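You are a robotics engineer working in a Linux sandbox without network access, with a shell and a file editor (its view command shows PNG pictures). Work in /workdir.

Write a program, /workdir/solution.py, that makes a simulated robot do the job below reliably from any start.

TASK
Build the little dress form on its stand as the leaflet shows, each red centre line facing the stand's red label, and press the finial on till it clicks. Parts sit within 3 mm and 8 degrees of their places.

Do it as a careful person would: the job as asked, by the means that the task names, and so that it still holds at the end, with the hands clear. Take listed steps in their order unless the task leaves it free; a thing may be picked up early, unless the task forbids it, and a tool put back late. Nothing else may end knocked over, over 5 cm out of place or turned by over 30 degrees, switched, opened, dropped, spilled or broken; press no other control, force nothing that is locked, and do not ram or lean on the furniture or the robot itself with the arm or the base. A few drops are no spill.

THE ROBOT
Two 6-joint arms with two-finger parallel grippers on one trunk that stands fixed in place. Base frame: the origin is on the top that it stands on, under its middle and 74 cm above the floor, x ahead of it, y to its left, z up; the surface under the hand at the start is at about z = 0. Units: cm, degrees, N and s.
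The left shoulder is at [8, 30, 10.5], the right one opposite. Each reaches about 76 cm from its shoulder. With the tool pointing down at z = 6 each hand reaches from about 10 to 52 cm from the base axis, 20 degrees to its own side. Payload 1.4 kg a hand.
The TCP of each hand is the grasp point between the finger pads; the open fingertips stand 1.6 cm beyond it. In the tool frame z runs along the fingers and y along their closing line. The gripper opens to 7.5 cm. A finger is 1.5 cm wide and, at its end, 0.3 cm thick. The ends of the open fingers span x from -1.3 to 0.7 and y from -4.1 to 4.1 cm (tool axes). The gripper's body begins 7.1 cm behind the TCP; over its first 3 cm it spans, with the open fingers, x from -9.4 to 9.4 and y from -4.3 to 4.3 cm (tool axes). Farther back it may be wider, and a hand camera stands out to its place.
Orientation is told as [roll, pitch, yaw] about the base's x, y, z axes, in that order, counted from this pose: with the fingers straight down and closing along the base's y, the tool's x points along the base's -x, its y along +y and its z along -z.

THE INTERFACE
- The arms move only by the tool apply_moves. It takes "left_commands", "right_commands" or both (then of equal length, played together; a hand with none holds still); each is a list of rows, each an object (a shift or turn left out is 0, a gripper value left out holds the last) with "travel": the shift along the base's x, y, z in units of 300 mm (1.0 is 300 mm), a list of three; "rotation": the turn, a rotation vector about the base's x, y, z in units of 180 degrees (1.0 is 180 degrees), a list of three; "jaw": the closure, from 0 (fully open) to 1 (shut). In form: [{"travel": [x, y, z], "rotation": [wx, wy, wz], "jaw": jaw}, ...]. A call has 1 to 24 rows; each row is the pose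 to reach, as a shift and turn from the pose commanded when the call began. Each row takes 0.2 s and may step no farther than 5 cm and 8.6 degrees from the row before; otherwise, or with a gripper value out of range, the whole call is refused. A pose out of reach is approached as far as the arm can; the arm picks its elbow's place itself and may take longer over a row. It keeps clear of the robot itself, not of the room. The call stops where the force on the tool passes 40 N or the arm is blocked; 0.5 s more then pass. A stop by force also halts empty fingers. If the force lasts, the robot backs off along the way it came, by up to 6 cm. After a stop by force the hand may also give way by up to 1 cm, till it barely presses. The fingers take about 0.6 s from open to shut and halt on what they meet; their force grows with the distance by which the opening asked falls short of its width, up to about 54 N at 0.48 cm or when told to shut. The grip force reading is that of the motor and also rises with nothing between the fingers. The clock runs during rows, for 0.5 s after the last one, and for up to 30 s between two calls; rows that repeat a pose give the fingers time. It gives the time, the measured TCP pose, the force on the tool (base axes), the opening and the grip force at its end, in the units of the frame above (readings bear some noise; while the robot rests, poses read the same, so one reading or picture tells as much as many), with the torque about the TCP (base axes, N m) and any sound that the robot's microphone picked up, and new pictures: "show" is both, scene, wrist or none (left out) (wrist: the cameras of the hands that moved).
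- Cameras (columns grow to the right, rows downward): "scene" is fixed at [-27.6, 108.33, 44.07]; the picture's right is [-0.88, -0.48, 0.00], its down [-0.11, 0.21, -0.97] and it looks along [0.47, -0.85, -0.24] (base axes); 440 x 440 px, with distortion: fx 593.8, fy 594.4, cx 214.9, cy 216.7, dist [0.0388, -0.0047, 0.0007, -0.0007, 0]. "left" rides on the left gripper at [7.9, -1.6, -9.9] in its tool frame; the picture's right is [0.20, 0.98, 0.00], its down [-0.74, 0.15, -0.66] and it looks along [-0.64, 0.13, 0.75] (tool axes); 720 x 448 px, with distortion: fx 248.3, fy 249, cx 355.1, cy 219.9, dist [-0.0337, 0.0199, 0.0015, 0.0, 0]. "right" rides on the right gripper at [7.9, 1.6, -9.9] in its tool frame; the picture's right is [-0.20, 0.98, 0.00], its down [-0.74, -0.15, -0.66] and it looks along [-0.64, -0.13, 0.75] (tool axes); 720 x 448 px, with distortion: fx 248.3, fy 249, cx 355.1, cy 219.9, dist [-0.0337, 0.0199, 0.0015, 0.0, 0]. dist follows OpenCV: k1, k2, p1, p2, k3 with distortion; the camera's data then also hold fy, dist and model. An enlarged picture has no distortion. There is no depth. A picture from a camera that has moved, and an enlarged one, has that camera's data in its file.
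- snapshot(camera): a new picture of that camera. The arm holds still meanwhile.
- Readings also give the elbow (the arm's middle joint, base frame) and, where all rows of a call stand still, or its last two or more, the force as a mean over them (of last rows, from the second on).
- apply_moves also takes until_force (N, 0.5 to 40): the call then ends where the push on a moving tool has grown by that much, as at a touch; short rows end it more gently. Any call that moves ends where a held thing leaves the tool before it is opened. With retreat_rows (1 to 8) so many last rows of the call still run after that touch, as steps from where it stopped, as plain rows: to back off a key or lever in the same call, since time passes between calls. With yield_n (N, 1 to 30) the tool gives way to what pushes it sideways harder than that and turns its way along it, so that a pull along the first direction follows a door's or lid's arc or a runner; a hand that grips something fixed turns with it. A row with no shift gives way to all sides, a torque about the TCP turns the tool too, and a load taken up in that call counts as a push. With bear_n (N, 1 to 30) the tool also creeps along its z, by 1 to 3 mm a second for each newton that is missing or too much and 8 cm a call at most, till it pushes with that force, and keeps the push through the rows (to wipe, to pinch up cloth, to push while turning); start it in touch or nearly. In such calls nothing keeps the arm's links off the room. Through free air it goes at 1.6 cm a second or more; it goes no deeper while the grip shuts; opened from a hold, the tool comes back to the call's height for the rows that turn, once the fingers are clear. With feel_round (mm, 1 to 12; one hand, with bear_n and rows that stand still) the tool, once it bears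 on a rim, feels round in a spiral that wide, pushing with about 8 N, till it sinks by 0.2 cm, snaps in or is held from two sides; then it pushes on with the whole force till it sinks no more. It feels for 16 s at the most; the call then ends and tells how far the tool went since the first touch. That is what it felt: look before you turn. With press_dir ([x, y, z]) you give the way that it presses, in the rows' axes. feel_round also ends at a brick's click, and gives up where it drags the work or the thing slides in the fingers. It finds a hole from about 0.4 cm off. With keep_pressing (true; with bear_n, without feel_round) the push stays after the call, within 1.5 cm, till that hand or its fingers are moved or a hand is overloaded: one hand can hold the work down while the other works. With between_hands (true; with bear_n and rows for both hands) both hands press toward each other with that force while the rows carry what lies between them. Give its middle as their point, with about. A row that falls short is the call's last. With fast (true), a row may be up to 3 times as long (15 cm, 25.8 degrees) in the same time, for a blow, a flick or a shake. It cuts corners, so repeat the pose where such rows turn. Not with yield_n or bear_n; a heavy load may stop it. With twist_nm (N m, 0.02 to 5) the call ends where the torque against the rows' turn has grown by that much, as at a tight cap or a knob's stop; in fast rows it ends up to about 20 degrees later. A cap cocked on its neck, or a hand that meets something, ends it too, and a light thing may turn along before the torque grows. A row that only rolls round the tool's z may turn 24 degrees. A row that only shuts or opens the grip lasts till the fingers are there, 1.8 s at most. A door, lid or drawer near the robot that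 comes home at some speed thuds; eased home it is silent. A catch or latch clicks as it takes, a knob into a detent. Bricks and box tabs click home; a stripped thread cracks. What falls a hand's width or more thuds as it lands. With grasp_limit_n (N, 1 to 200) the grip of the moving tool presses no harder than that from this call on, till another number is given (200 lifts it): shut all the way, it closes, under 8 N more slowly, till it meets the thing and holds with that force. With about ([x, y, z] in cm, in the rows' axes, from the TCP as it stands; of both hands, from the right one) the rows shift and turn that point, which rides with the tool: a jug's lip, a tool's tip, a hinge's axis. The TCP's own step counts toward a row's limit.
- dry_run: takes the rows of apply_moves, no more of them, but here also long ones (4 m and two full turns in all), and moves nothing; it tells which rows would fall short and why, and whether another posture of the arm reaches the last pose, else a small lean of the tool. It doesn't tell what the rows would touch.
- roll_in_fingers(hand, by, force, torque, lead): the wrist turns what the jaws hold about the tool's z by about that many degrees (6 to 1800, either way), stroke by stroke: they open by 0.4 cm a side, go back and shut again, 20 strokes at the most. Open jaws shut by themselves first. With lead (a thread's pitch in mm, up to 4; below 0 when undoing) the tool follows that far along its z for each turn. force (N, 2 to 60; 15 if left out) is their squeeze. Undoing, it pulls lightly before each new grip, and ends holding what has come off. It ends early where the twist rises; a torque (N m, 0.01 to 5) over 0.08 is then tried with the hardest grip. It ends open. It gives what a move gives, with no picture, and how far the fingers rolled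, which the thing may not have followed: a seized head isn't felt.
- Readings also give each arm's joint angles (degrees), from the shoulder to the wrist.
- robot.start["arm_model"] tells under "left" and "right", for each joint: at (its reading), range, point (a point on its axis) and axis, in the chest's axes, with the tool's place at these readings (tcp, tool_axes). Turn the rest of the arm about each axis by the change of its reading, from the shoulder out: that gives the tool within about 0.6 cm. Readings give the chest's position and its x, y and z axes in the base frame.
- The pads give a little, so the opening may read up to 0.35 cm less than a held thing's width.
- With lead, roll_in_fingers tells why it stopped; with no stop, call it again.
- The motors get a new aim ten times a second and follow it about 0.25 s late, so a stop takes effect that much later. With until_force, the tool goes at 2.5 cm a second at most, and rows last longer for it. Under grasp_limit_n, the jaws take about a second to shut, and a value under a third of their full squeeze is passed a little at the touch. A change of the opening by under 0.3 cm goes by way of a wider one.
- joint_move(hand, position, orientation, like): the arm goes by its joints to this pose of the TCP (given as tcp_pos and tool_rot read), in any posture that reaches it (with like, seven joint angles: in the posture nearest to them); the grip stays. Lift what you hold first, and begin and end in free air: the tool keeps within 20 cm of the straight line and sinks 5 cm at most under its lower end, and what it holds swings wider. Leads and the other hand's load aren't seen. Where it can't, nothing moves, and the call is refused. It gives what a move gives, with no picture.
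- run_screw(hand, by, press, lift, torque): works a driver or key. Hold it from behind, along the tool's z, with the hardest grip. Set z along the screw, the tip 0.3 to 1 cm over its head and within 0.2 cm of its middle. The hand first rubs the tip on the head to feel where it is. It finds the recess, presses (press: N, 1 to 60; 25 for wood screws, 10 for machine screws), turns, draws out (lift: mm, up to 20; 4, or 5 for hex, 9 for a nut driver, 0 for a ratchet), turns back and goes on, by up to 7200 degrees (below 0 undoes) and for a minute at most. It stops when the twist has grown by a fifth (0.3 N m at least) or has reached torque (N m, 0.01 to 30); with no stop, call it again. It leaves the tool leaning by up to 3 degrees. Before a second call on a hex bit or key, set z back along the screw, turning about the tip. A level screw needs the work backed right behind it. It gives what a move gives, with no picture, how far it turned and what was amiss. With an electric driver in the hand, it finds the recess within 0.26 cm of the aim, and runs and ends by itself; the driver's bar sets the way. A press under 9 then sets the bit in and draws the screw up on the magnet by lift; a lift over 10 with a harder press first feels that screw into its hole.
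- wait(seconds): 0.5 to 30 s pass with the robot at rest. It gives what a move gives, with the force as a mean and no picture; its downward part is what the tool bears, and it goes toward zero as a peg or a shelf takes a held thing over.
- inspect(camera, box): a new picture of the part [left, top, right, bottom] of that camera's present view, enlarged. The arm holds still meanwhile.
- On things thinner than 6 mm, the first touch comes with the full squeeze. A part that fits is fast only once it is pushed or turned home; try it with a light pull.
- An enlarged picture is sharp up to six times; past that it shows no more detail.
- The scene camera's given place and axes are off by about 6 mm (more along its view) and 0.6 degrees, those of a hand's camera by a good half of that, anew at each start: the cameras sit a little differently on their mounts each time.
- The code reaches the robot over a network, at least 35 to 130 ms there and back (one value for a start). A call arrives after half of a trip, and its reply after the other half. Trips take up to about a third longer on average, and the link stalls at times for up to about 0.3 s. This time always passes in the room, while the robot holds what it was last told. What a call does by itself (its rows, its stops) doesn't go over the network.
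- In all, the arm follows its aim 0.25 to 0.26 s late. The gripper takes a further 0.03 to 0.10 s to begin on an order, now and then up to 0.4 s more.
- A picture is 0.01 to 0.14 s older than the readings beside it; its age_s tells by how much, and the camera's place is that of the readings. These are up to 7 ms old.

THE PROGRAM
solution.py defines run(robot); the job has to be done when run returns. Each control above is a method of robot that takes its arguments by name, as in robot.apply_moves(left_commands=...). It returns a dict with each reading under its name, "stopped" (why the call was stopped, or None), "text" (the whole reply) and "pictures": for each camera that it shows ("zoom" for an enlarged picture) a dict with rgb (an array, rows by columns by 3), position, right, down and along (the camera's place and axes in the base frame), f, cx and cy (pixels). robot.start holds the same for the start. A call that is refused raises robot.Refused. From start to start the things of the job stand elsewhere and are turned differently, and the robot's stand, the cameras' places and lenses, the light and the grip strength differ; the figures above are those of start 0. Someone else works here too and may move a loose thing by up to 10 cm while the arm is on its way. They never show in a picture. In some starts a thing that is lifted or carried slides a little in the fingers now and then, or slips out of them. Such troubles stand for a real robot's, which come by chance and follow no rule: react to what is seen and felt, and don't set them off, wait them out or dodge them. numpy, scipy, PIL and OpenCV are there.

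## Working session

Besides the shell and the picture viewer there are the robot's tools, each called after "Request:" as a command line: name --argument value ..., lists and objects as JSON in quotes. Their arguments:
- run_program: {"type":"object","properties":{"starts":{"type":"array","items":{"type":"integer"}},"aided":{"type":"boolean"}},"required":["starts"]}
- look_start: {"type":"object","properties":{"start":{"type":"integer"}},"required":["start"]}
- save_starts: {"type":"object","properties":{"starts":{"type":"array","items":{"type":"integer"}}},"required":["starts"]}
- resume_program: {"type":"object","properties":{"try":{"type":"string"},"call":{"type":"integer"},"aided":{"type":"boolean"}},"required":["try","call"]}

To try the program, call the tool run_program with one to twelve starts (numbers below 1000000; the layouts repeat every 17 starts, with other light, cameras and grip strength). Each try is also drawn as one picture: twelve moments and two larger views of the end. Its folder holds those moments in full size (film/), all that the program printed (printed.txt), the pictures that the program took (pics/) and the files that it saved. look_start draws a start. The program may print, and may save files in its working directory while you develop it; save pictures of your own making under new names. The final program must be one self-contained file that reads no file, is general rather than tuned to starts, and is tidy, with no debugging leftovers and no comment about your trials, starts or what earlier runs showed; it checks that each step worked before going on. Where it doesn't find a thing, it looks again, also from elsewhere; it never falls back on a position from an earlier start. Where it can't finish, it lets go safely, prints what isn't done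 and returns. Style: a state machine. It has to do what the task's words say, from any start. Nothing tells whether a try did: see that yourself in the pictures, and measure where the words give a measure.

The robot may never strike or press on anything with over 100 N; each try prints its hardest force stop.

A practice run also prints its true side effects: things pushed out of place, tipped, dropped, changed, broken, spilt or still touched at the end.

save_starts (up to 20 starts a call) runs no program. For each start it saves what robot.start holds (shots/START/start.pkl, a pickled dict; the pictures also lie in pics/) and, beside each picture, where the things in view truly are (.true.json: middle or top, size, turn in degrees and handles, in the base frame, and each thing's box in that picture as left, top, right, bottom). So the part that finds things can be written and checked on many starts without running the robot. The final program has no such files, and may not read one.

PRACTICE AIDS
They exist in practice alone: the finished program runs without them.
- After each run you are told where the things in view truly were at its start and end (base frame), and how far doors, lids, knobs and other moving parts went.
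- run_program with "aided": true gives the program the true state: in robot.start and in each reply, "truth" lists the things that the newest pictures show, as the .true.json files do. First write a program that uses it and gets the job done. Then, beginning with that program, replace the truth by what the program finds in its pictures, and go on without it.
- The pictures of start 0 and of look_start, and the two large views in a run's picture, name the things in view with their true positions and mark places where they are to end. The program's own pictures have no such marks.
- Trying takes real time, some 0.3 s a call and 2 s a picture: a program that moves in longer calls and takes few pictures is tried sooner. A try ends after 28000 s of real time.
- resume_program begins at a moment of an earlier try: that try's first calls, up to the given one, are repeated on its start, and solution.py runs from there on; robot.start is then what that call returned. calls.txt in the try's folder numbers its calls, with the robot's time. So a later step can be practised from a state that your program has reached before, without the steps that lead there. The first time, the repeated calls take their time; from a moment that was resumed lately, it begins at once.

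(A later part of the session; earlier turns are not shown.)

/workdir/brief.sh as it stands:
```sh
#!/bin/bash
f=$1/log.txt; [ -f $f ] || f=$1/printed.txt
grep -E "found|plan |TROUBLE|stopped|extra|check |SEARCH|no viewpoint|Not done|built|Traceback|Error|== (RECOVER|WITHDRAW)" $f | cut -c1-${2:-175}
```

Request:
run_program --starts '[1019,1020,1021,1022,1023,1024,1025,1026]' --aided false

```text
start 1019: the program ran to its end; ended at 1004 s after 669 calls; force stops 0; side effects: none; picture: runs/036_start1019/film.png
truly, at the start (base frame, cm): square form pole middle [45.6, 21.0, 5.4], turned -90.0 degrees; skirt cage middle [13.7, 12.9, 1.8], turned 11.0 degrees; hip section middle [28.5, -8.0, 4.0], turned -53.0 degrees; waist section middle [37.6, 38.2, 2.8], turned -3.0 degrees; bust section middle [43.0, 29.9, 4.8], turned -161.0 degrees; neck section middle [35.2, -17.8, 2.5], turned 137.0 degrees; form arm middle [22.3, -23.8, 4.2], turned -35.0 degrees; form arm middle [37.1, 21.5, 4.2], turned -71.0 degrees; neck plate middle [42.2, -2.4, 1.0], turned 88.0 degrees; wooden finial middle [17.9, -8.4, 2.1], turned -30.0 degrees; blue project board middle [35.6, 8.0, 1.4], turned -90.0 degrees; small form stand middle [31.6, 8.0, 2.6], turned -90.0 degrees; dress form leaflet middle [65.4, 8.0, 13.3], turned -90.0 degrees
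truly, at the end (base frame, cm): skirt cage middle [31.6, 8.0, 8.1], turned 90.0 degrees; hip section middle [31.8, 8.0, 13.0], turned -90.0 degrees; waist section middle [31.6, 8.0, 17.4], turned -90.0 degrees; bust section middle [31.2, 8.0, 22.6], turned -90.0 degrees; neck section middle [31.7, 8.0, 27.5], turned -90.0 degrees; form arm middle [31.7, 2.2, 21.3], turned -90.0 degrees; form arm middle [31.7, 13.9, 21.3], turned 90.0 degrees; neck plate middle [31.6, 8.0, 28.4], turned 116.0 degrees; wooden finial middle [31.6, 8.0, 30.3], turned -8.0 degrees
The form is built and the finial has clicked.

start 1020: the program ran to its end; ended at 811 s after 571 calls; force stops 0; side effects: none; picture: runs/036_start1020/film.png
truly, at the start (base frame, cm): square form pole middle [45.6, 11.0, 5.4], turned -90.0 degrees; hip section middle [46.6, -8.8, 4.0], turned -180.0 degrees; waist section middle [8.8, -10.3, 2.2], turned -83.0 degrees; bust section middle [34.6, 23.6, 4.8], turned -16.0 degrees; neck section middle [37.6, -31.8, 2.5], turned -88.0 degrees; form arm middle [52.2, -21.3, 4.2], turned -79.0 degrees; form arm middle [33.8, 37.1, 3.6], turned 0.0 degrees; neck plate middle [19.7, -15.8, 1.0], turned 92.0 degrees; wooden finial middle [49.0, -34.2, 2.1], turned -135.0 degrees; blue project board middle [35.6, -2.0, 1.4], turned -90.0 degrees; small form stand middle [31.6, -2.0, 2.6], turned -90.0 degrees; dress form leaflet middle [65.4, -2.0, 13.3], turned -90.0 degrees
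truly, at the end (base frame, cm): skirt cage middle [31.6, -2.0, 8.1], turned -89.0 degrees; hip section middle [31.8, -1.9, 13.0], turned -89.0 degrees; waist section middle [31.6, -1.9, 17.4], turned -89.0 degrees; bust section middle [31.2, -2.0, 22.6], turned -89.0 degrees; neck section middle [31.6, -1.9, 27.5], turned -88.0 degrees; form arm middle [31.8, -7.8, 21.3], turned -89.0 degrees; form arm middle [31.4, 3.9, 21.3], turned 91.0 degrees
The form is built and the finial has clicked.

start 1021: the program ran to its end; ended at 969 s after 689 calls; force stops 0; side effects: none; picture: runs/036_start1021/film.png
truly, at the start (base frame, cm): square form pole middle [45.6, 31.0, 5.4], turned -90.0 degrees; skirt cage middle [19.0, 35.7, 2.1], turned -25.0 degrees; hip section middle [42.3, -16.5, 4.0], turned -103.0 degrees; waist section middle [38.1, 43.4, 2.8], turned -58.0 degrees; bust section middle [45.3, 19.0, 4.8], turned -166.0 degrees; neck section middle [32.2, 31.7, 2.5], turned 29.0 degrees; form arm middle [24.2, -20.8, 3.6], turned 100.0 degrees; form arm middle [19.3, 50.0, 4.2], turned 136.0 degrees; neck plate middle [17.2, -5.4, 1.0], turned 39.0 degrees; wooden finial middle [28.7, -12.4, 2.1], turned -167.0 degrees; blue project board middle [35.6, 18.0, 1.4], turned -90.0 degrees; small form stand middle [31.6, 18.0, 2.6], turned -90.0 degrees; dress form leaflet middle [65.6, 16.4, 13.3], turned -90.0 degrees
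truly, at the end (base frame, cm): square form pole middle [31.6, 18.0, 6.8], turned -90.0 degrees; skirt cage middle [31.7, 18.0, 8.1], turned -90.0 degrees; hip section middle [31.8, 18.0, 13.0], turned -90.0 degrees; waist section middle [31.6, 18.0, 17.4], turned -89.0 degrees; bust section middle [31.3, 18.0, 22.6], turned -90.0 degrees; neck section middle [31.7, 18.0, 27.5], turned -90.0 degrees; form arm middle [31.7, 12.2, 21.3], turned -90.0 degrees; form arm middle [31.6, 23.9, 21.3], turned 90.0 degrees; neck plate middle [31.8, 18.0, 28.4], turned 76.0 degrees; wooden finial middle [31.7, 18.0, 30.3], turned -129.0 degrees; small form stand middle [31.6, 18.0, 2.6], turned -90.0 degrees; blue project board middle [35.6, 18.0, 1.4], turned -90.0 degrees
The form is built and the finial has clicked.

start 1022: the program ran to its end; ended at 906 s after 609 calls; force stops 0; side effects: none; picture: runs/036_start1022/film.png
truly, at the start (base frame, cm): square form pole middle [45.6, 21.0, 5.4], turned -90.0 degrees; skirt cage middle [48.2, 13.8, 2.1], turned -98.0 degrees; hip section middle [47.1, -24.3, 4.0], turned 159.0 degrees; waist section middle [44.9, 39.6, 2.8], turned -89.0 degrees; bust section middle [19.9, 35.7, 4.8], turned 70.0 degrees; form arm middle [47.2, 2.0, 4.2], turned -167.0 degrees; form arm middle [52.0, 30.0, 4.2], turned -52.0 degrees; neck plate middle [32.3, -24.0, 1.0], turned -48.0 degrees; wooden finial middle [40.7, 9.8, 2.1], turned -11.0 degrees; blue project board middle [35.6, 8.0, 1.4], turned -90.0 degrees; small form stand middle [31.6, 8.0, 2.6], turned -90.0 degrees
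truly, at the end (base frame, cm): square form pole middle [31.6, 8.0, 6.8], turned -90.0 degrees; skirt cage middle [31.6, 8.0, 8.1], turned -90.0 degrees; hip section middle [31.8, 8.0, 13.0], turned -90.0 degrees; waist section middle [31.6, 8.1, 17.4], turned -90.0 degrees; bust section middle [31.3, 8.1, 22.6], turned -91.0 degrees; neck section middle [31.7, 8.1, 27.5], turned -92.0 degrees; form arm middle [31.6, 2.2, 21.3], turned -91.0 degrees; form arm middle [31.7, 13.9, 21.3], turned 89.0 degrees; neck plate middle [31.7, 8.0, 28.4], turned -41.0 degrees; wooden finial middle [31.7, 8.1, 30.3], turned -21.0 degrees
The form is built and the finial has clicked.

start 1023: the program ran to its end; ended at 941 s after 659 calls; force stops 0; side effects: none; picture: runs/036_start1023/film.png
truly, at the start (base frame, cm): square form pole middle [45.6, 21.0, 5.4], turned -90.0 degrees; skirt cage middle [18.7, 39.1, 2.1], turned 54.0 degrees; hip section middle [49.1, -18.9, 4.0], turned 121.0 degrees; waist section middle [32.0, 26.5, 2.8], turned -129.0 degrees; bust section middle [40.6, 35.7, 4.8], turned -89.0 degrees; neck section middle [48.8, 11.7, 2.5], turned 19.0 degrees; form arm middle [35.4, 17.4, 4.2], turned -65.0 degrees; neck plate middle [41.1, -2.2, 1.0], turned -103.0 degrees; wooden finial middle [39.0, -8.3, 2.1], turned 45.0 degrees; blue project board middle [35.6, 8.0, 1.4], turned -90.0 degrees; small form stand middle [31.6, 8.0, 2.6], turned -90.0 degrees; dress form leaflet middle [65.4, 8.0, 13.3], turned -90.0 degrees
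truly, at the end (base frame, cm): square form pole middle [31.6, 8.0, 6.8], turned -90.0 degrees; skirt cage middle [31.7, 8.0, 8.1], turned -91.0 degrees; hip section middle [31.8, 8.0, 13.0], turned -90.0 degrees; waist section middle [31.6, 8.0, 17.4], turned -90.0 degrees; bust section middle [31.3, 8.0, 22.6], turned -91.0 degrees; neck section middle [31.7, 8.0, 27.5], turned -91.0 degrees; form arm middle [31.7, 2.1, 21.3], turned -91.0 degrees; form arm middle [31.7, 13.8, 21.3], turned 89.0 degrees; neck plate middle [31.7, 8.0, 28.4], turned -67.0 degrees; wooden finial middle [31.7, 8.0, 30.3], turned 68.0 degrees
The form is built and the finial has clicked.

start 1024: the program ran to its end; ended at 481 s after 275 calls; force stops 0; side effects: none; picture: runs/036_start1024/film.png
truly, at the start (base frame, cm): square form pole middle [45.6, 21.0, 5.4], turned -90.0 degrees; skirt cage middle [20.9, 2.4, 2.1], turned 91.0 degrees; hip section middle [35.8, -23.4, 4.0], turned 70.0 degrees; waist section middle [15.9, 15.1, 2.7], turned 109.0 degrees; bust section middle [49.7, 34.2, 4.8], turned 84.0 degrees; neck section middle [11.5, -12.3, 1.9], turned -9.0 degrees; form arm middle [51.1, 1.6, 4.2], turned -147.0 degrees; form arm middle [30.6, 46.2, 3.6], turned -136.0 degrees; wooden finial middle [47.5, -5.4, 2.1], turned 36.0 degrees; blue project board middle [35.6, 8.0, 1.4], turned -90.0 degrees; small form stand middle [31.6, 8.0, 2.6], turned -90.0 degrees; dress form leaflet middle [65.4, 8.0, 13.3], turned -90.0 degrees
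truly, at the end (base frame, cm): skirt cage middle [21.7, -7.1, 2.1], turned 101.0 degrees; hip section middle [35.8, -23.4, 4.0], turned 70.0 degrees; waist section middle [15.9, 15.1, 2.7], turned 109.0 degrees; bust section middle [49.7, 34.2, 4.8], turned 84.0 degrees; neck section middle [11.5, -12.3, 1.9], turned -9.0 degrees; form arm middle [41.8, -12.1, 4.2], turned -170.0 degrees; form arm middle [30.6, 46.2, 3.6], turned -136.0 degrees; wooden finial middle [26.5, -22.1, 2.1], turned 43.0 degrees
Not done: pole, cage, hip, waist, bust, first arm, second arm, neck, plate, finial not in place (there is no way to take the pole).

start 1025: the program ran to its end; ended at 1105 s after 716 calls; force stops 0; side effects: none; picture: runs/036_start1025/film.png
truly, at the start (base frame, cm): square form pole middle [45.6, 1.0, 5.4], turned -90.0 degrees; skirt cage middle [42.3, 20.9, 2.1], turned 90.0 degrees; hip section middle [23.4, -27.8, 4.0], turned -59.0 degrees; waist section middle [20.8, 11.0, 2.8], turned -121.0 degrees; bust section middle [46.6, -7.7, 4.8], turned -139.0 degrees; neck section middle [31.2, -0.7, 2.5], turned -102.0 degrees; form arm middle [11.6, -17.2, 1.4], turned 87.0 degrees; form arm middle [27.6, 24.8, 3.6], turned 32.0 degrees; neck plate middle [23.6, -0.7, 1.0], turned -32.0 degrees; blue project board middle [35.6, -12.0, 1.4], turned -90.0 degrees; small form stand middle [31.6, -12.0, 2.6], turned -90.0 degrees; dress form leaflet middle [65.8, -11.4, 13.3], turned -89.0 degrees
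truly, at the end (base frame, cm): square form pole middle [31.6, -12.0, 6.8], turned -180.0 degrees; skirt cage middle [31.6, -12.0, 8.1], turned 90.0 degrees; hip section middle [31.8, -11.9, 13.0], turned -90.0 degrees; waist section middle [31.6, -11.9, 17.4], turned -90.0 degrees; bust section middle [31.3, -11.8, 22.6], turned -90.0 degrees; neck section middle [31.7, -11.8, 27.5], turned -90.0 degrees; form arm middle [31.7, -17.7, 21.3], turned -90.0 degrees; form arm middle [31.7, -6.0, 21.3], turned 90.0 degrees; neck plate middle [31.7, -11.8, 28.4], turned 5.0 degrees; wooden finial middle [31.7, -11.8, 30.3], turned 160.0 degrees; blue denim shorts middle [16.7, 77.0, 0.5], its own corners (two of the hem, then the upper outer ends) [[40.5, 108.6, 1.3], [40.4, 45.4, 0.8], [-7.4, 57.2, 0.8], [-7.4, 96.5, 1.7]], the middle of its top edge [-7.5, 77.0, 0.4], 100% lying open; small form stand middle [31.6, -12.0, 2.6], turned -90.0 degrees; blue project board middle [35.6, -12.0, 1.4], turned -90.0 degrees
The form is built and the finial has clicked.

start 1026: the program ran to its end; ended at 1102 s after 737 calls; force stops 0; side effects: none; picture: runs/036_start1026/film.png
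truly, at the start (base frame, cm): square form pole middle [45.6, 21.0, 5.4], turned -90.0 degrees; skirt cage middle [19.0, 5.2, 2.1], turned 89.0 degrees; hip section middle [30.3, -21.3, 4.0], turned -88.0 degrees; waist section middle [33.9, 30.6, 2.8], turned -122.0 degrees; bust section middle [48.3, 32.0, 4.8], turned -27.0 degrees; neck section middle [30.3, 18.0, 2.5], turned -70.0 degrees; form arm middle [39.0, 13.5, 4.2], turned 87.0 degrees; form arm middle [42.0, 45.4, 3.6], turned -176.0 degrees; neck plate middle [49.6, -6.2, 1.0], turned 99.0 degrees; wooden finial middle [22.5, -22.9, 2.1], turned 162.0 degrees; blue project board middle [35.6, 8.0, 1.4], turned -90.0 degrees; small form stand middle [31.6, 8.0, 2.6], turned -90.0 degrees; dress form leaflet middle [65.4, 8.0, 13.3], turned -90.0 degrees
truly, at the end (base frame, cm): square form pole middle [31.6, 8.0, 6.8], turned -90.0 degrees; skirt cage middle [31.6, 8.0, 8.1], turned 90.0 degrees; hip section middle [31.8, 8.1, 13.0], turned -90.0 degrees; waist section middle [31.6, 8.1, 17.4], turned -90.0 degrees; bust section middle [31.3, 8.1, 22.6], turned -90.0 degrees; neck section middle [31.7, 8.1, 27.5], turned -89.0 degrees; form arm middle [31.7, 2.2, 21.3], turned -90.0 degrees; form arm middle [31.7, 13.9, 21.3], turned 90.0 degrees; neck plate middle [31.7, 8.1, 28.4], turned 108.0 degrees; wooden finial middle [31.7, 8.1, 30.3], turned -167.0 degrees
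The form is built and the finial has clicked.
```

```bash
cd /workdir; for s in 1019 1020 1021 1022 1023 1025 1026; do echo "== $s"; grep -E "TROUBLE|thud|SEARCH|stopped" runs/036_start$s/log.txt | cut -c1-160; done; echo; ./brief.sh runs/036_start1024
```

```text
== 1019
== 1020
== 1021
== 1022
== 1023
== 1025
== 1026
TROUBLE Trouble('the second arm has slid in the fingers')
   [537] extra {'heard': 'thud', 'stopped in row 21 (left hand)': 'the held thing left the tool; the commanded pose is now the measured one'}
   [537] stopped: stopped in row 21 (left hand): the held thing left the tool; the commanded pose is now the measured one
TROUBLE Trouble('the part has left the fingers')
== SEARCH neck call 538 clock 814.8 real 1344 cpu 141

   found stand stand [31.46  8.23  0.68] yaw -90.7 lean 0.4
   found holder holder [45.59 21.1   0.64] yaw -0.5 lean 0.6
   found hip hip [ 35.69 -23.32   0.57] yaw 69.0 lean 0.8
   found bust bust [49.54 34.3   0.62] yaw 82.9 lean 1.1
   found waist waist [16.23 15.42  0.52] yaw 108.3 lean 11.4
   found cage cage [20.72  2.73  0.61] yaw 90.8 lean 0.2
   found pole pole [45.61 21.14  0.54] yaw 0.5 lean 0.6
   found first arm arm [50.7   1.48  0.66] yaw -137.5 lean 0.6
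   found second arm arm [30.47 46.24  0.07] yaw -108.9 lean 0.5
   found neck neck [ 11.18 -11.89  -0.  ] yaw -11.3 lean 0.0
   found finial finial [47.25 -5.31  0.64] yaw -6.9 lean 0.1
   found plate plate [ 21.09 -15.38   0.58] yaw -0.0 lean 0.2
   plan pole 4 left grip yaw 0 tilt 10 w 0.9 FINAL [31.47  8.24  2.07] yaw -90.7 lean 0.4
   [58] extra {'heard': 'thud', 'stopped in row 24 (left hand)': 'the held thing left the tool; the commanded pose is now the measured one'}
   [58] stopped: stopped in row 24 (left hand): the held thing left the tool; the commanded pose is now the measured one
TROUBLE Trouble('the part has left the fingers')
== RECOVER pole call 58 clock 125.5 real 195 cpu 21
== SEARCH pole call 59 clock 127.3 real 197 cpu 21
   found pole pole [55.45  4.32  0.7 ] yaw -106.2 lean 91.7
   plan pole 4 None
   plan first arm -inf right grip yaw 180 tilt 30 w 2.7 stage [ 41.28 -11.87   0.6 ] yaw -160.0 lean 0.0
   plan pole 4 None
   plan cage -inf left grip yaw 180 tilt 10 w 5.4 stage [21.32 -6.7   0.6 ] yaw 100.0 lean 0.0
   plan pole 4 None
TROUBLE Trouble('there is no way to take the pole')
== RECOVER cage call 130 clock 235.8 real 320 cpu 33
== SEARCH cage call 131 clock 238.1 real 321 cpu 33
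   found pole pole [55.36  6.55  0.78] yaw 164.8 lean 91.3
   plan pole 4 None
TROUBLE Trouble('there is no way to take the pole')
== RECOVER cage call 146 clock 264.1 real 348 cpu 37
== SEARCH cage call 147 clock 266.3 real 349 cpu 37
   found pole pole [55.28  1.19  0.78] yaw 165.0 lean 91.5
   plan pole 4 None
   plan finial -inf right grip yaw 30 tilt 15 w 2.2 stage [ 26.2  -21.75   0.6 ] yaw 0.0 lean 0.0
   plan pole 4 None
TROUBLE Trouble('there is no way to take the pole')
== RECOVER finial call 187 clock 328.9 real 417 cpu 45
== SEARCH finial call 188 clock 331.1 real 418 cpu 45
   found pole pole [55.25  6.54  0.85] yaw -107.8 lean 93.0
   plan pole 4 None
TROUBLE Trouble('there is no way to take the pole')
== RECOVER finial call 205 clock 362.4 real 453 cpu 49
== SEARCH finial call 206 clock 364.6 real 454 cpu 49
   found pole pole [55.02  7.    1.02] yaw 73.6 lean 92.3
   plan pole 4 None
TROUBLE Trouble('there is no way to take the pole')
== RECOVER finial call 221 clock 389.3 real 485 cpu 53
== SEARCH finial call 222 clock 391.5 real 486 cpu 53
   found pole pole [55.16  6.85  0.92] yaw 76.0 lean 91.2
   plan pole 4 None
TROUBLE Trouble('there is no way to take the pole')
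== RECOVER finial call 237 clock 412.0 real 516 cpu 57
== SEARCH finial call 238 clock 414.2 real 517 cpu 57
   found pole pole [55.24  5.63  0.85] yaw -12.8 lean 90.7
   plan pole 4 None
TROUBLE Trouble('there is no way to take the pole')
== RECOVER finial call 253 clock 439.3 real 549 cpu 62
== SEARCH finial call 254 clock 441.5 real 551 cpu 62
   found pole pole [ 55.48 -10.72   0.56] yaw 84.5 lean 86.1
== WITHDRAW finial call 274 clock 475.6 real 592 cpu 65
Not done: pole, cage, hip, waist, bust, first arm, second arm, neck, plate, finial not in place (there is no way to take the pole).
```

View /workdir/runs/036_start1024/film.png

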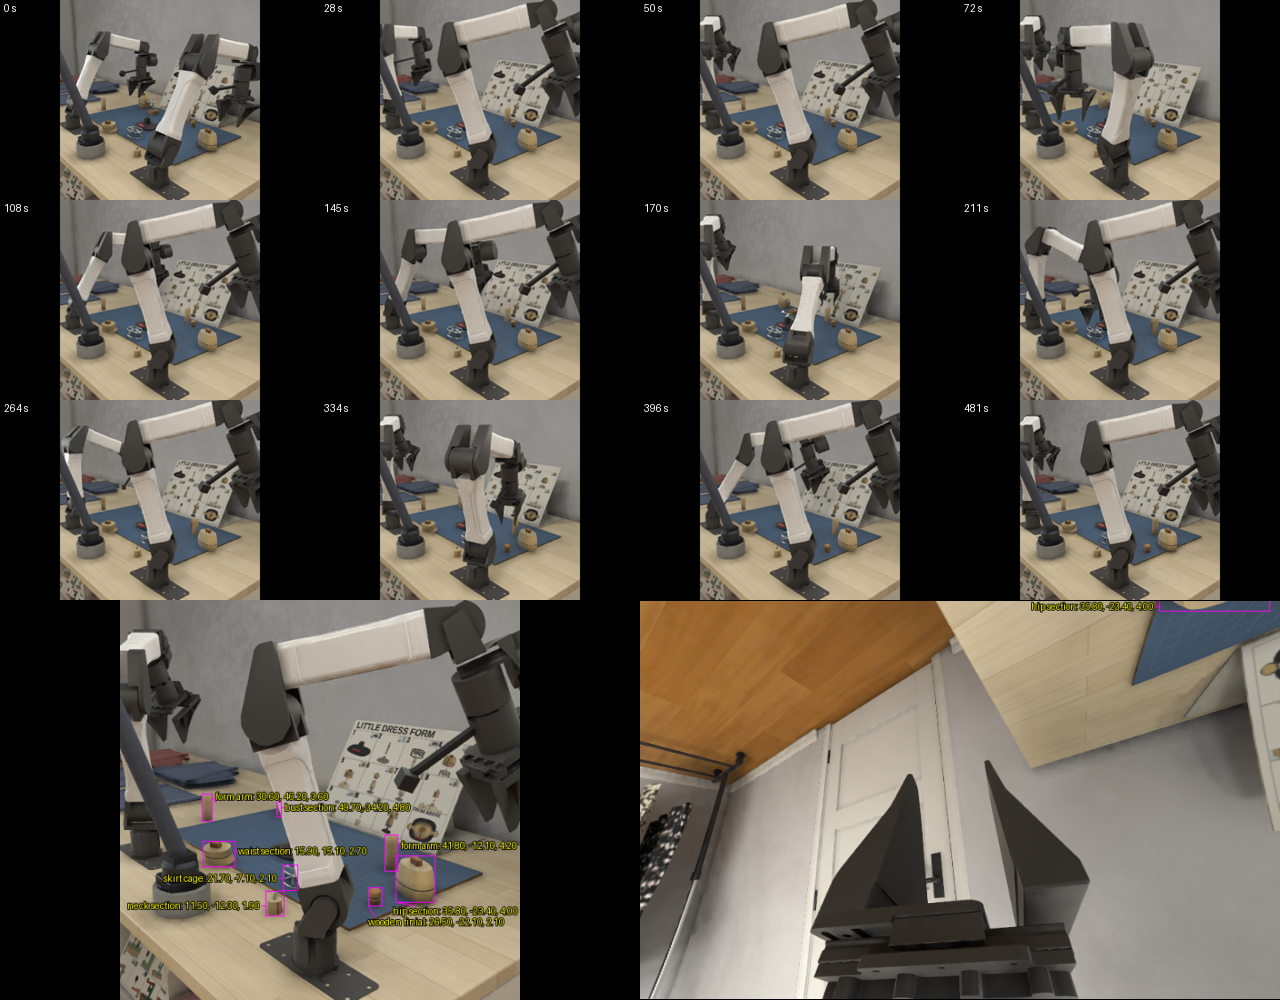

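```bash
cd /workdir; sed -n '/call 58 /,/call 131/p' runs/036_start1024/log.txt | cut -c1-170 | head -40; cat mont.py; ls runs/036_start1024/ | grep -E "fit_.*pole|finder"; ls runs/036_start1024/pics | head -80 | tr '\n' ' '; python - <<'E'
import cv2,numpy as np,glob
fs=sorted(glob.glob('runs/036_start1024/fit_*_pole.jpg')); print(fs)
ims=[cv2.imread(f) for f in fs]
ims=[cv2.resize(i[:,:720],(576,360)) for i in ims[:9]]
while len(ims)%3: ims.append(ims[0]*0)
cv2.imwrite('v/m.png',np.vstack([np.hstack(ims[k:k+3]) for k in range(0,len(ims),3)]))
E
```

```text
== RECOVER pole call 58 clock 125.5 real 195 cpu 21
== SEARCH pole call 59 clock 127.3 real 197 cpu 21
      find pole False [0.26 0.27 0.23 0.13]
      find pole True [0.26 0.27 0.23 0.13 0.3  0.38 0.29 0.39 0.35 0.31]
      refit 0.61 #74 pole [55.45  4.32  0.7 ] yaw -106.2 lean 91.7
   found pole pole [55.45  4.32  0.7 ] yaw -106.2 lean 91.7
== CHOOSE pole call 74 clock 153.1 real 229 cpu 25
   plan pole 4 None
   plan first arm -inf right grip yaw 180 tilt 30 w 2.7 stage [ 41.28 -11.87   0.6 ] yaw -160.0 lean 0.0
== FETCH first arm call 74 clock 153.1 real 231 cpu 27
      round first arm 0.99
      refit 0.72 #81 arm [50.67  1.52  0.6 ] yaw -137.5 lean 0.5
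   at [ 0.05  0.04 -0.13] [0.2 1.4 1.2]
   gap 2.5 2.7011543194931753
== SET_DOWN first arm call 91 clock 182.5 real 256 cpu 28
      round finial 0.92
      refit 0.91 #95 arm [ 41.16 -11.43   5.92] yaw -159.0 lean 2.0
   slid 0.11 1.2
   down [-0.09  0.03 -0.06] [ 1.5 -0.1  3. ]
      refit 0.82 #102 arm [ 41.24 -12.02   0.56] yaw -160.0 lean 0.4
== CHOOSE first arm call 102 clock 196.4 real 275 cpu 29
   plan pole 4 None
   plan cage -inf left grip yaw 180 tilt 10 w 5.4 stage [21.32 -6.7   0.6 ] yaw 100.0 lean 0.0
== FETCH cage call 102 clock 196.4 real 277 cpu 31
      round stand 0.96
      round cage 0.91
      round plate 0.74
      refit 0.83 #109 cage [20.74  2.7   0.59] yaw 90.7 lean 0.2
   at [ 0.1  -0.12 -0.08] [-0.4 -1.5 -0.3]
   gap 5.4 5.4
== SET_DOWN cage call 119 clock 223.7 real 303 cpu 31
      round first arm 0.86
      round neck 0.93
      round finial 0.97
      refit 0.78 #123 cage [21.26 -6.58  4.25] yaw 99.8 lean 0.3
   slid 0.17 0.2
   down [ 0.04 -0.14 -0.06] [0.7 0.1 0. ]
      refit 0.83 #130 cage [21.42 -6.78  0.58] yaw 100.1 lean 0.2
== CHOOSE cage call 130 clock 235.8 real 319 cpu 32
   plan pole 4 None
import cv2,sys,numpy as np,glob
def mont(files,out,cols=3,w=640,flip=True):
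    ims=[]
    for f in files:
        m=cv2.imread(f) if isinstance(f,str) else f
        if flip: m=m[::-1,::-1]
        h=int(w*0.625)
        s=min(w/m.shape[1],h/m.shape[0])
        m=cv2.resize(m,None,fx=s,fy=s,interpolation=cv2.INTER_AREA if s<1 else cv2.INTER_CUBIC)
        c=np.zeros((h,w,3),np.uint8); c[:m.shape[0],:m.shape[1]]=m[:h,:w]
        if isinstance(f,str): cv2.putText(c,f.split('/')[-1][:-4],(5,15),0,0.5,(0,255,255),1)
        ims.append(c)
    while len(ims)%cols: ims.append(np.zeros_like(ims[0]))
    cv2.imwrite(out,np.vstack([np.hstack(ims[i:i+cols]) for i in range(0,len(ims),cols)]))
if __name__=='__main__':
    mont(sys.argv[4:],sys.argv[1],int(sys.argv[2]),int(sys.argv[3]))
finder_0040.pkl
finder_0070.pkl
finder_0142.pkl
finder_0158.pkl
finder_0201.pkl
finder_0217.pkl
finder_0233.pkl
finder_0249.pkl
finder_0265.pkl
fit_0047_pole.jpg
fit_0074_pole.jpg
fit_0146_pole.jpg
fit_0162_pole.jpg
fit_0205_pole.jpg
fit_0221_pole.jpg
fit_0237_pole.jpg
fit_0253_pole.jpg
fit_0269_pole.jpg
fit_0274_pole.jpg
000_left.json 000_left.png 000_right.json 000_right.png 000_scene.json 000_scene.png 003_left.json 003_left.png 007_right.json 007_right.png 012_left.json 012_left.png 016_left.json 016_left.png 021_left.json 021_left.png 025_left.json 025_left.png 030_left.json 030_left.png 036_right.json 036_right.png 040_right.json 040_right.png 044_right.json 044_right.png 048_right.json 048_right.png 052_right.json 052_right.png 061_left.json 061_left.png 062_zoom.json 062_zoom.png 082_left.json 082_left.png 085_left.json 085_left.png 089_left.json 089_left.png 093_left.json 093_left.png 094_zoom.json 094_zoom.png 101_right.json 101_right.png 103_zoom.json 103_zoom.png 117_right.json 117_right.png 118_zoom.json 118_zoom.png 125_right.json 125_right.png 126_zoom.json 126_zoom.png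 134_left.json 134_left.png 135_zoom.json 135_zoom.png 149_left.json 149_left.png 150_zoom.json 150_zoom.png 157_left.json 157_left.png 158_zoom.json 158_zoom.png 164_left.json 164_left.png 168_left.json 168_left.png 171_left.json 171_left.png 175_left.json 175_left.png 176_zoom.json 176_zoom.png 182_left.json 182_left.png ['runs/036_start1024/fit_0047_pole.jpg', 'runs/036_start1024/fit_0074_pole.jpg', 'runs/036_start1024/fit_0146_pole.jpg', 'runs/036_start1024/fit_0162_pole.jpg', 'runs/036_start1024/fit_0205_pole.jpg', 'runs/036_start1024/fit_0221_pole.jpg', 'runs/036_start1024/fit_0237_pole.jpg', 'runs/036_start1024/fit_0253_pole.jpg', 'runs/036_start1024/fit_0269_pole.jpg', 'runs/036_start1024/fit_0274_pole.jpg']
```

View /workdir/v/m.png

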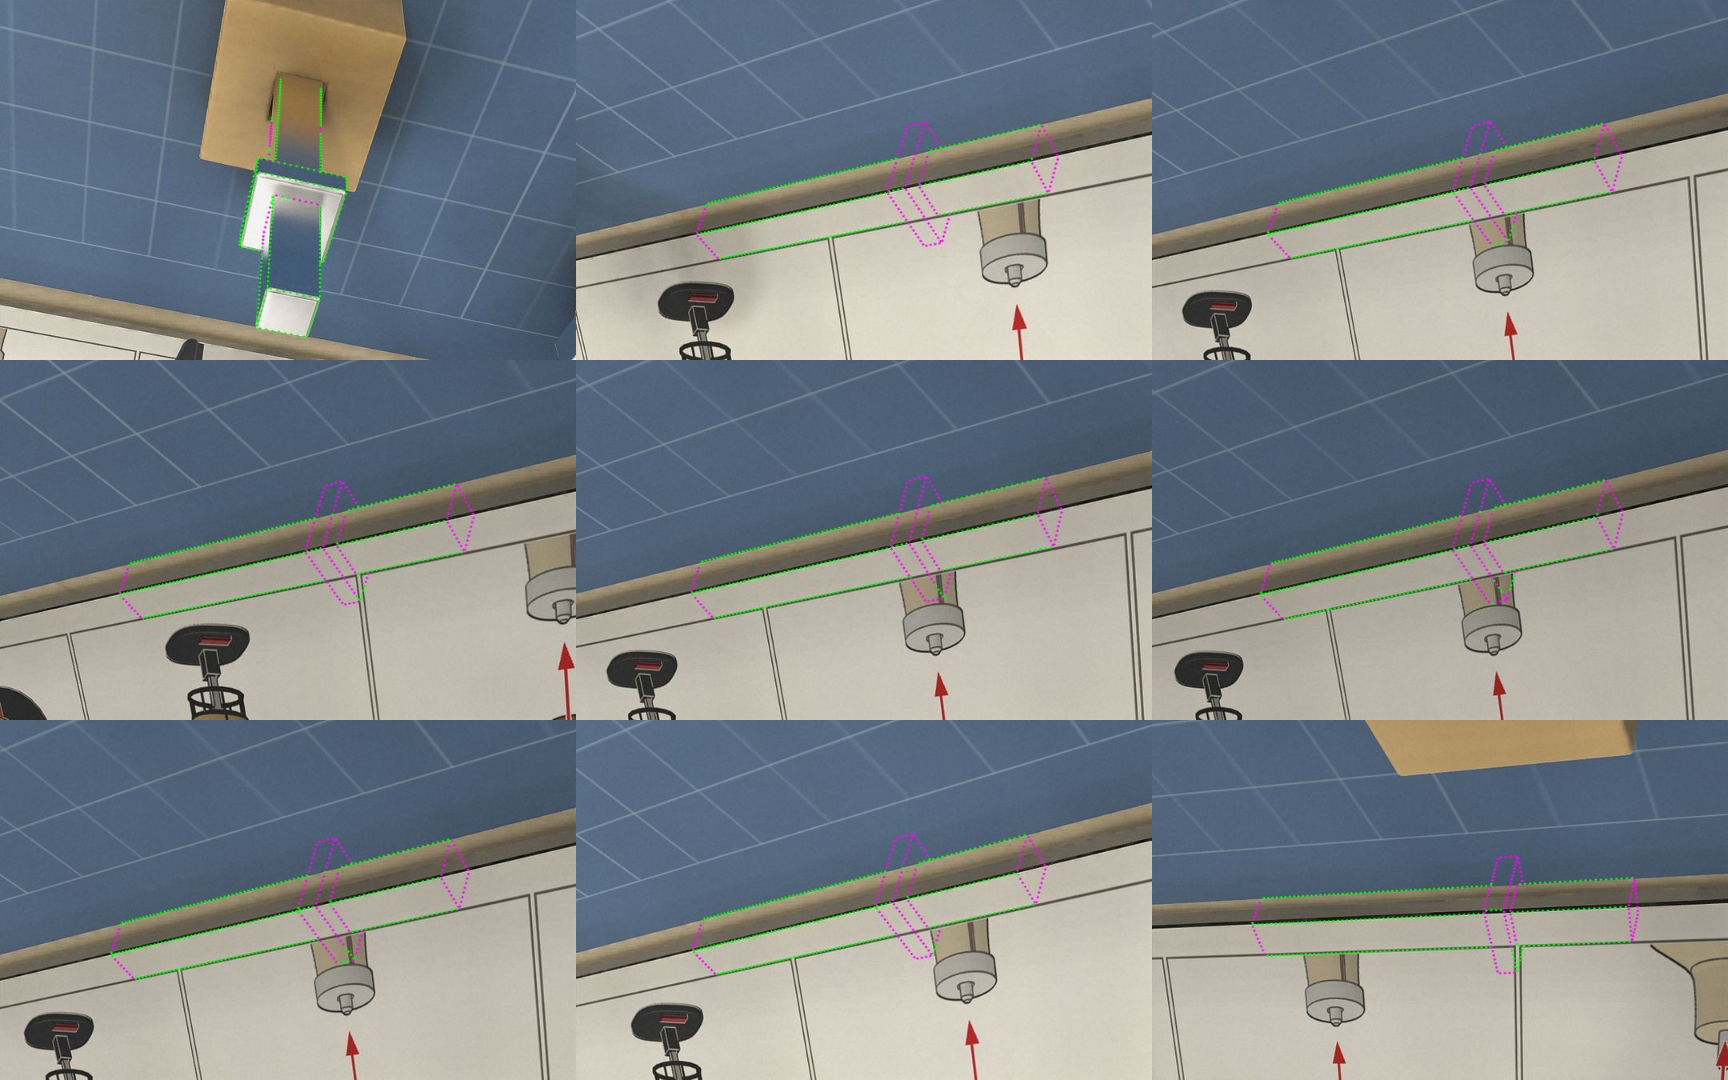

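```bash
cd /workdir; p=runs/036_start1024/pics; python mont.py v/m.png 2 900 $p/082_left.png $p/085_left.png $p/089_left.png $p/093_left.png $p/101_right.png $p/134_left.png; sed -n 55,64p runs/036_start1024/calls.txt | cut -c1-200
```

```text
55 116.8 s apply_moves
56 118.2 s apply_moves
57 119.8 s apply_moves
58 125.5 s apply_moves
59 127.3 s apply_moves
60 128.1 s apply_moves
61 128.9 s apply_moves
62 133.3 s apply_moves
63 134.4 s wait
64 134.5 s snapshot
```

View /workdir/v/m.png

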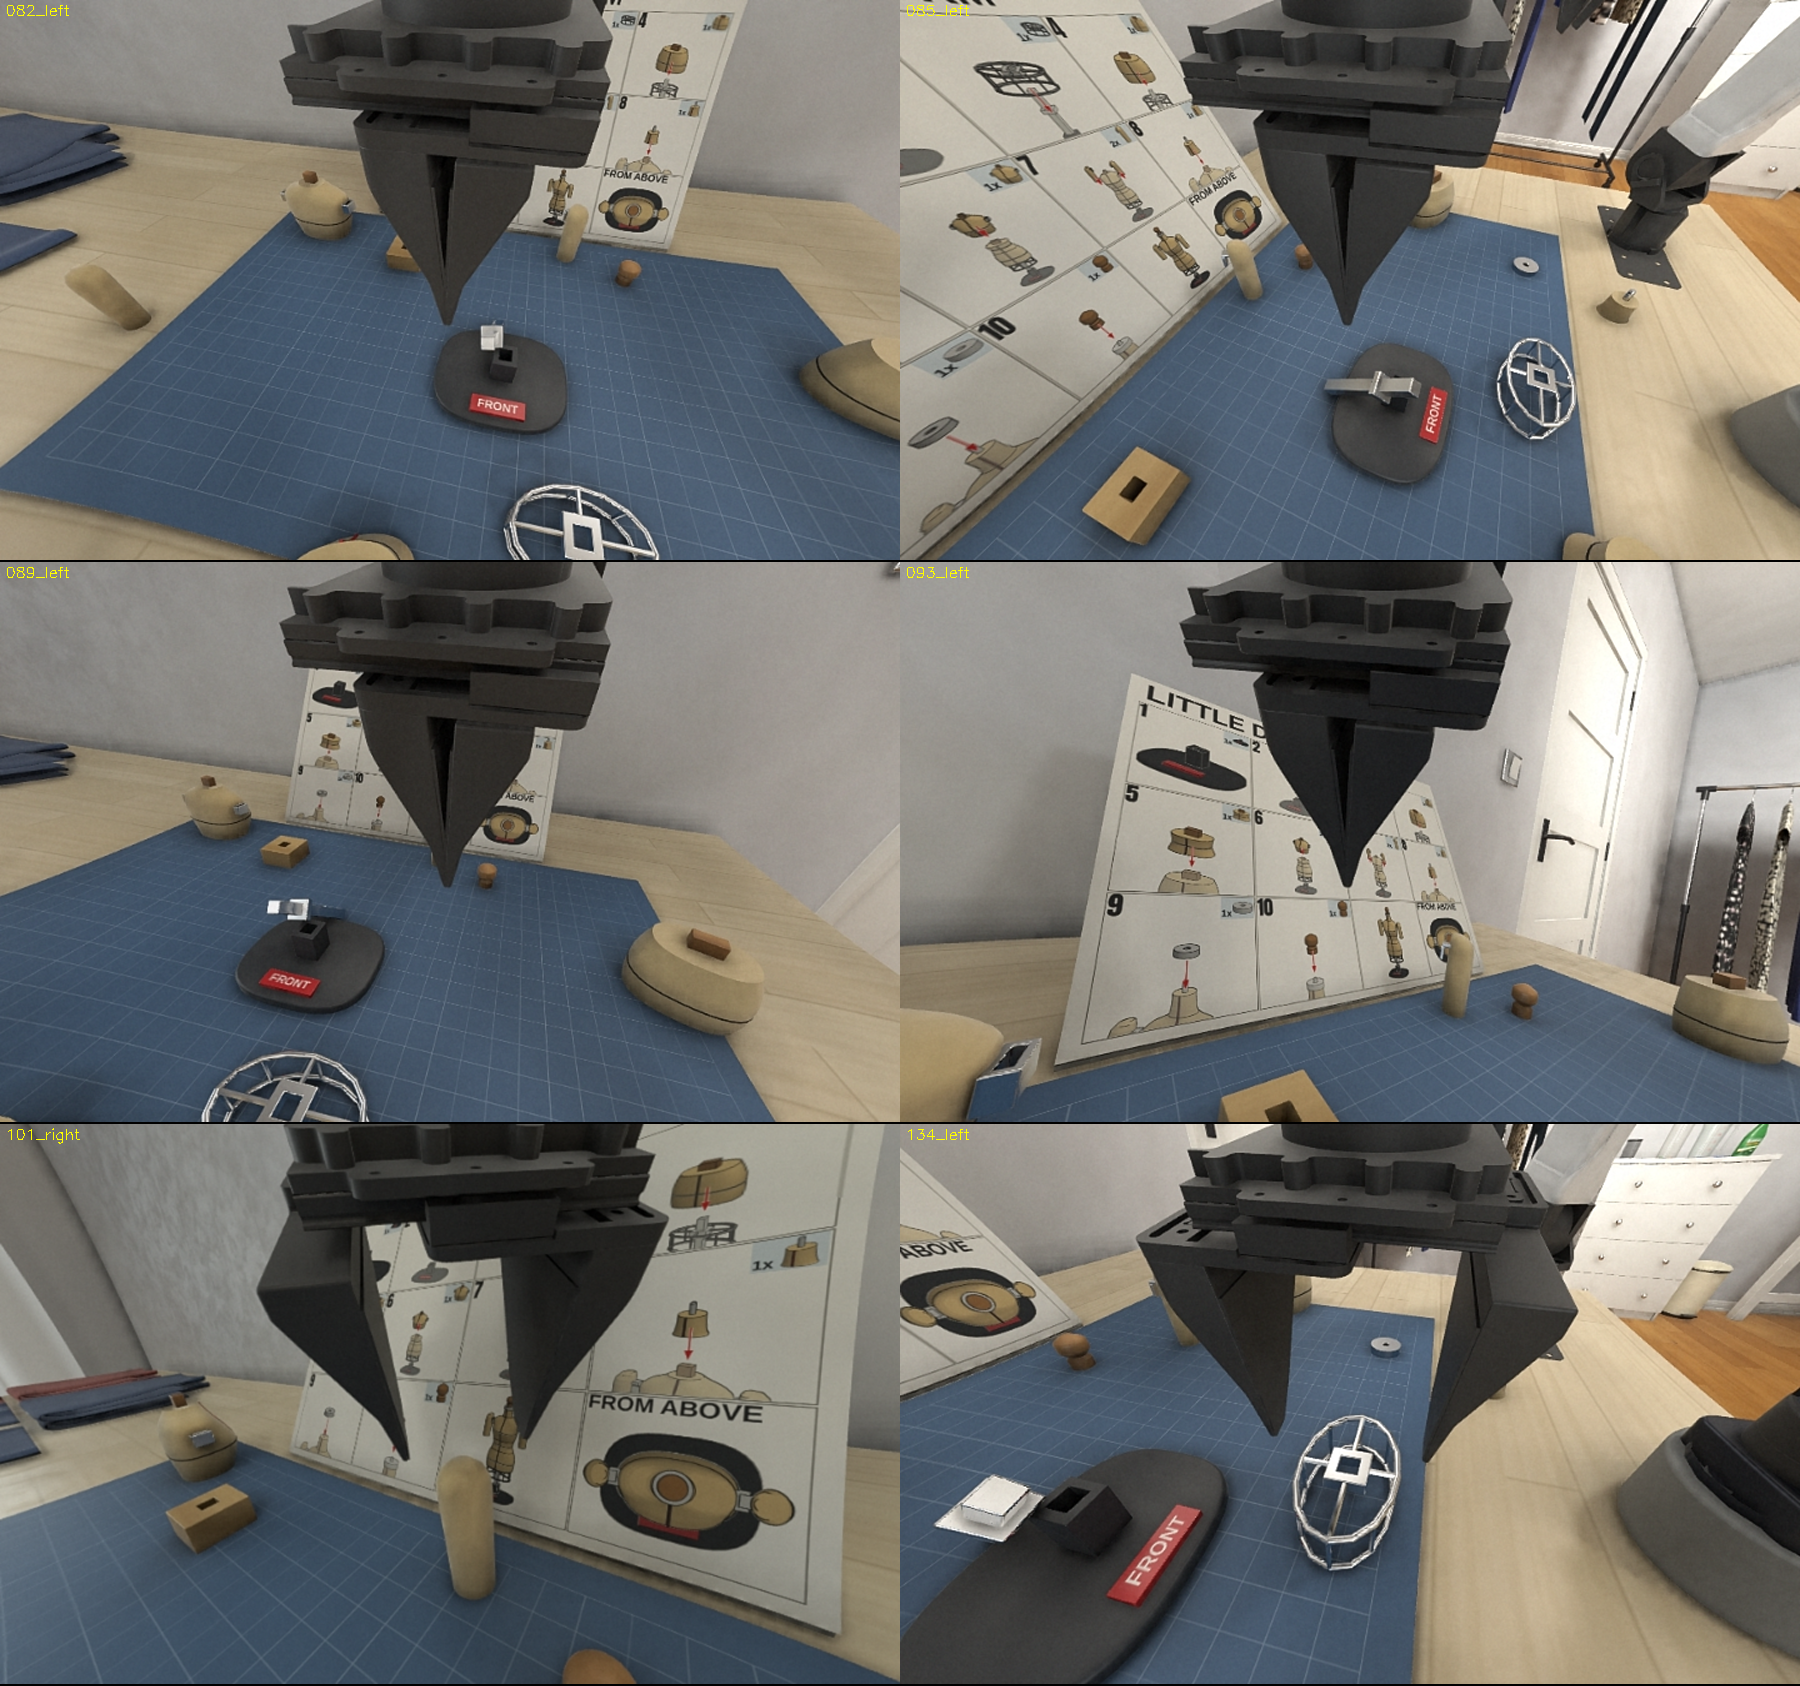

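```bash
cd /workdir; for f in runs/*/log.txt runs/*/printed.txt; do n=$(grep -c "has left the fingers')" $f); [ "$n" != 0 ] && awk -v f=$(dirname $f | cut -d/ -f2) '/^== (FETCH|PRESENT|SET_DOWN|LINE_UP|ENTER|SEAT|PRESS)/{st=$2" "$3" "$4} /plan /{pl=$0} /stopped: /{row=$5} /found stand/{sd=$4" "$5" "$6} /has left the fingers.\)/{w=1; printf "%s %s row %s | stand %s |",f,st,row,sd; row=""; next} w&&/   found |check |TROUBLE/{print substr($0,1,70); w=0}' $f; done | cut -c1-200
```

```text
030_start304 SET_DOWN second arm row  | stand [31.69 -2.02 0.68] |   found second arm arm [21.87 22.75  0.65] yaw 80.2 lean 0.7 TRUE d[0
030_start306 PRESENT bust call row row | stand [31.93 -2.2 0.67] |   found bust bust [34.96 24.03  0.58] yaw -15.0 lean 0.4 TRUE d[ 0.06
030_start306 PRESENT bust call row row | stand [31.93 -2.2 0.67] |   found bust bust [34.65 19.5   4.87] yaw -4.1 lean 114.9 TRUE d[-0. 
031_start1009 PRESENT hip call row row | stand [31.51 8.32 0.67] |   found hip hip [ 30.68 -21.04   0.59] yaw -88.6 lean 1.0
031_start1009 PRESENT hip call row row | stand [31.51 8.32 0.67] |   found hip hip [ 30.63 -20.72   0.56] yaw -86.2 lean 0.4
031_start1009 PRESENT bust call row row | stand [31.51 8.32 0.67] |   found bust bust [48.76 33.03  0.62] yaw -26.6 lean 0.7
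034_start1011 SET_DOWN waist call row row | stand [31.16 2.96 0.68] |   found waist waist [ 0.28 14.2  -0.08] yaw 30.4 lean 0.3
034_start1015 PRESENT bust call row row | stand [ 31.86 -11.84 |   found bust bust [48.27 15.06  0.57] yaw -84.9 lean 0.7
034_start1015 PRESENT bust call row row | stand [ 31.86 -11.84 |   found bust bust [37.28  2.9   4.93] yaw 43.3 lean 115.0
034_start1016 PRESENT bust call row row | stand [31.9 -1.83 0.64] |TROUBLE Trouble('bust not found')
034_start1018 SET_DOWN bust call row row | stand [31.67 -2.05 0.67] |   found bust bust [36.9  17.87  0.59] yaw -20.6 lean 0.3
034_start1018 SET_DOWN second arm row  | stand [31.67 -2.05 0.67] |   found second arm arm [17.06 27.19  1.61] yaw -17.6 lean 93.6
036_start1024 PRESENT pole call row row | stand [31.46 8.23 0.68] |   found pole pole [55.45  4.32  0.7 ] yaw -106.2 lean 91.7
036_start1026 PRESENT neck call row row | stand [31.52 8.31 0.66] |   found neck neck [33.11 -6.48  0.62] yaw -88.9 lean 0.4
022_start29 SET_DOWN first arm row row | stand [ 31.97 -11.55 |   found first arm arm [ 15.71 -14.77   1.74] yaw 39.0 lean 90.4 TRUE 
025_start34 PRESENT finial call row row | stand [31.86 -2.23 0.65] |   found finial finial [ 49.57 -17.73   1.53] yaw -162.8 lean 80.8 TRU
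026_start58 FETCH hip call row  | stand [31.57 2.6 0.69] |   found hip hip [ 40.61 -20.01   0.6 ] yaw -92.3 lean 0.8 TRUE d[ 0.0
029_start200 PRESENT plate call row row | stand [31.91 -1.82 0.66] |   found plate plate [40.79 -8.5   0.6 ] yaw -6.8 lean 0.4 TRUE d[ 0.0
029_start200 PRESENT plate call row row | stand [31.91 -1.82 0.66] |   found plate plate [ 40.78 -11.68   0.59] yaw -0.1 lean 0.5 TRUE d[ 
032_start306 FETCH bust call row row | stand  |   found bust bust [ 32.35 -21.35   4.87] yaw -29.8 lean 115.3 TRUE d[
035_start306 FETCH bust call row  | stand  |   found bust bust [34.95 19.98  4.87] yaw -9.3 lean 115.0 TRUE d[-0.0
```

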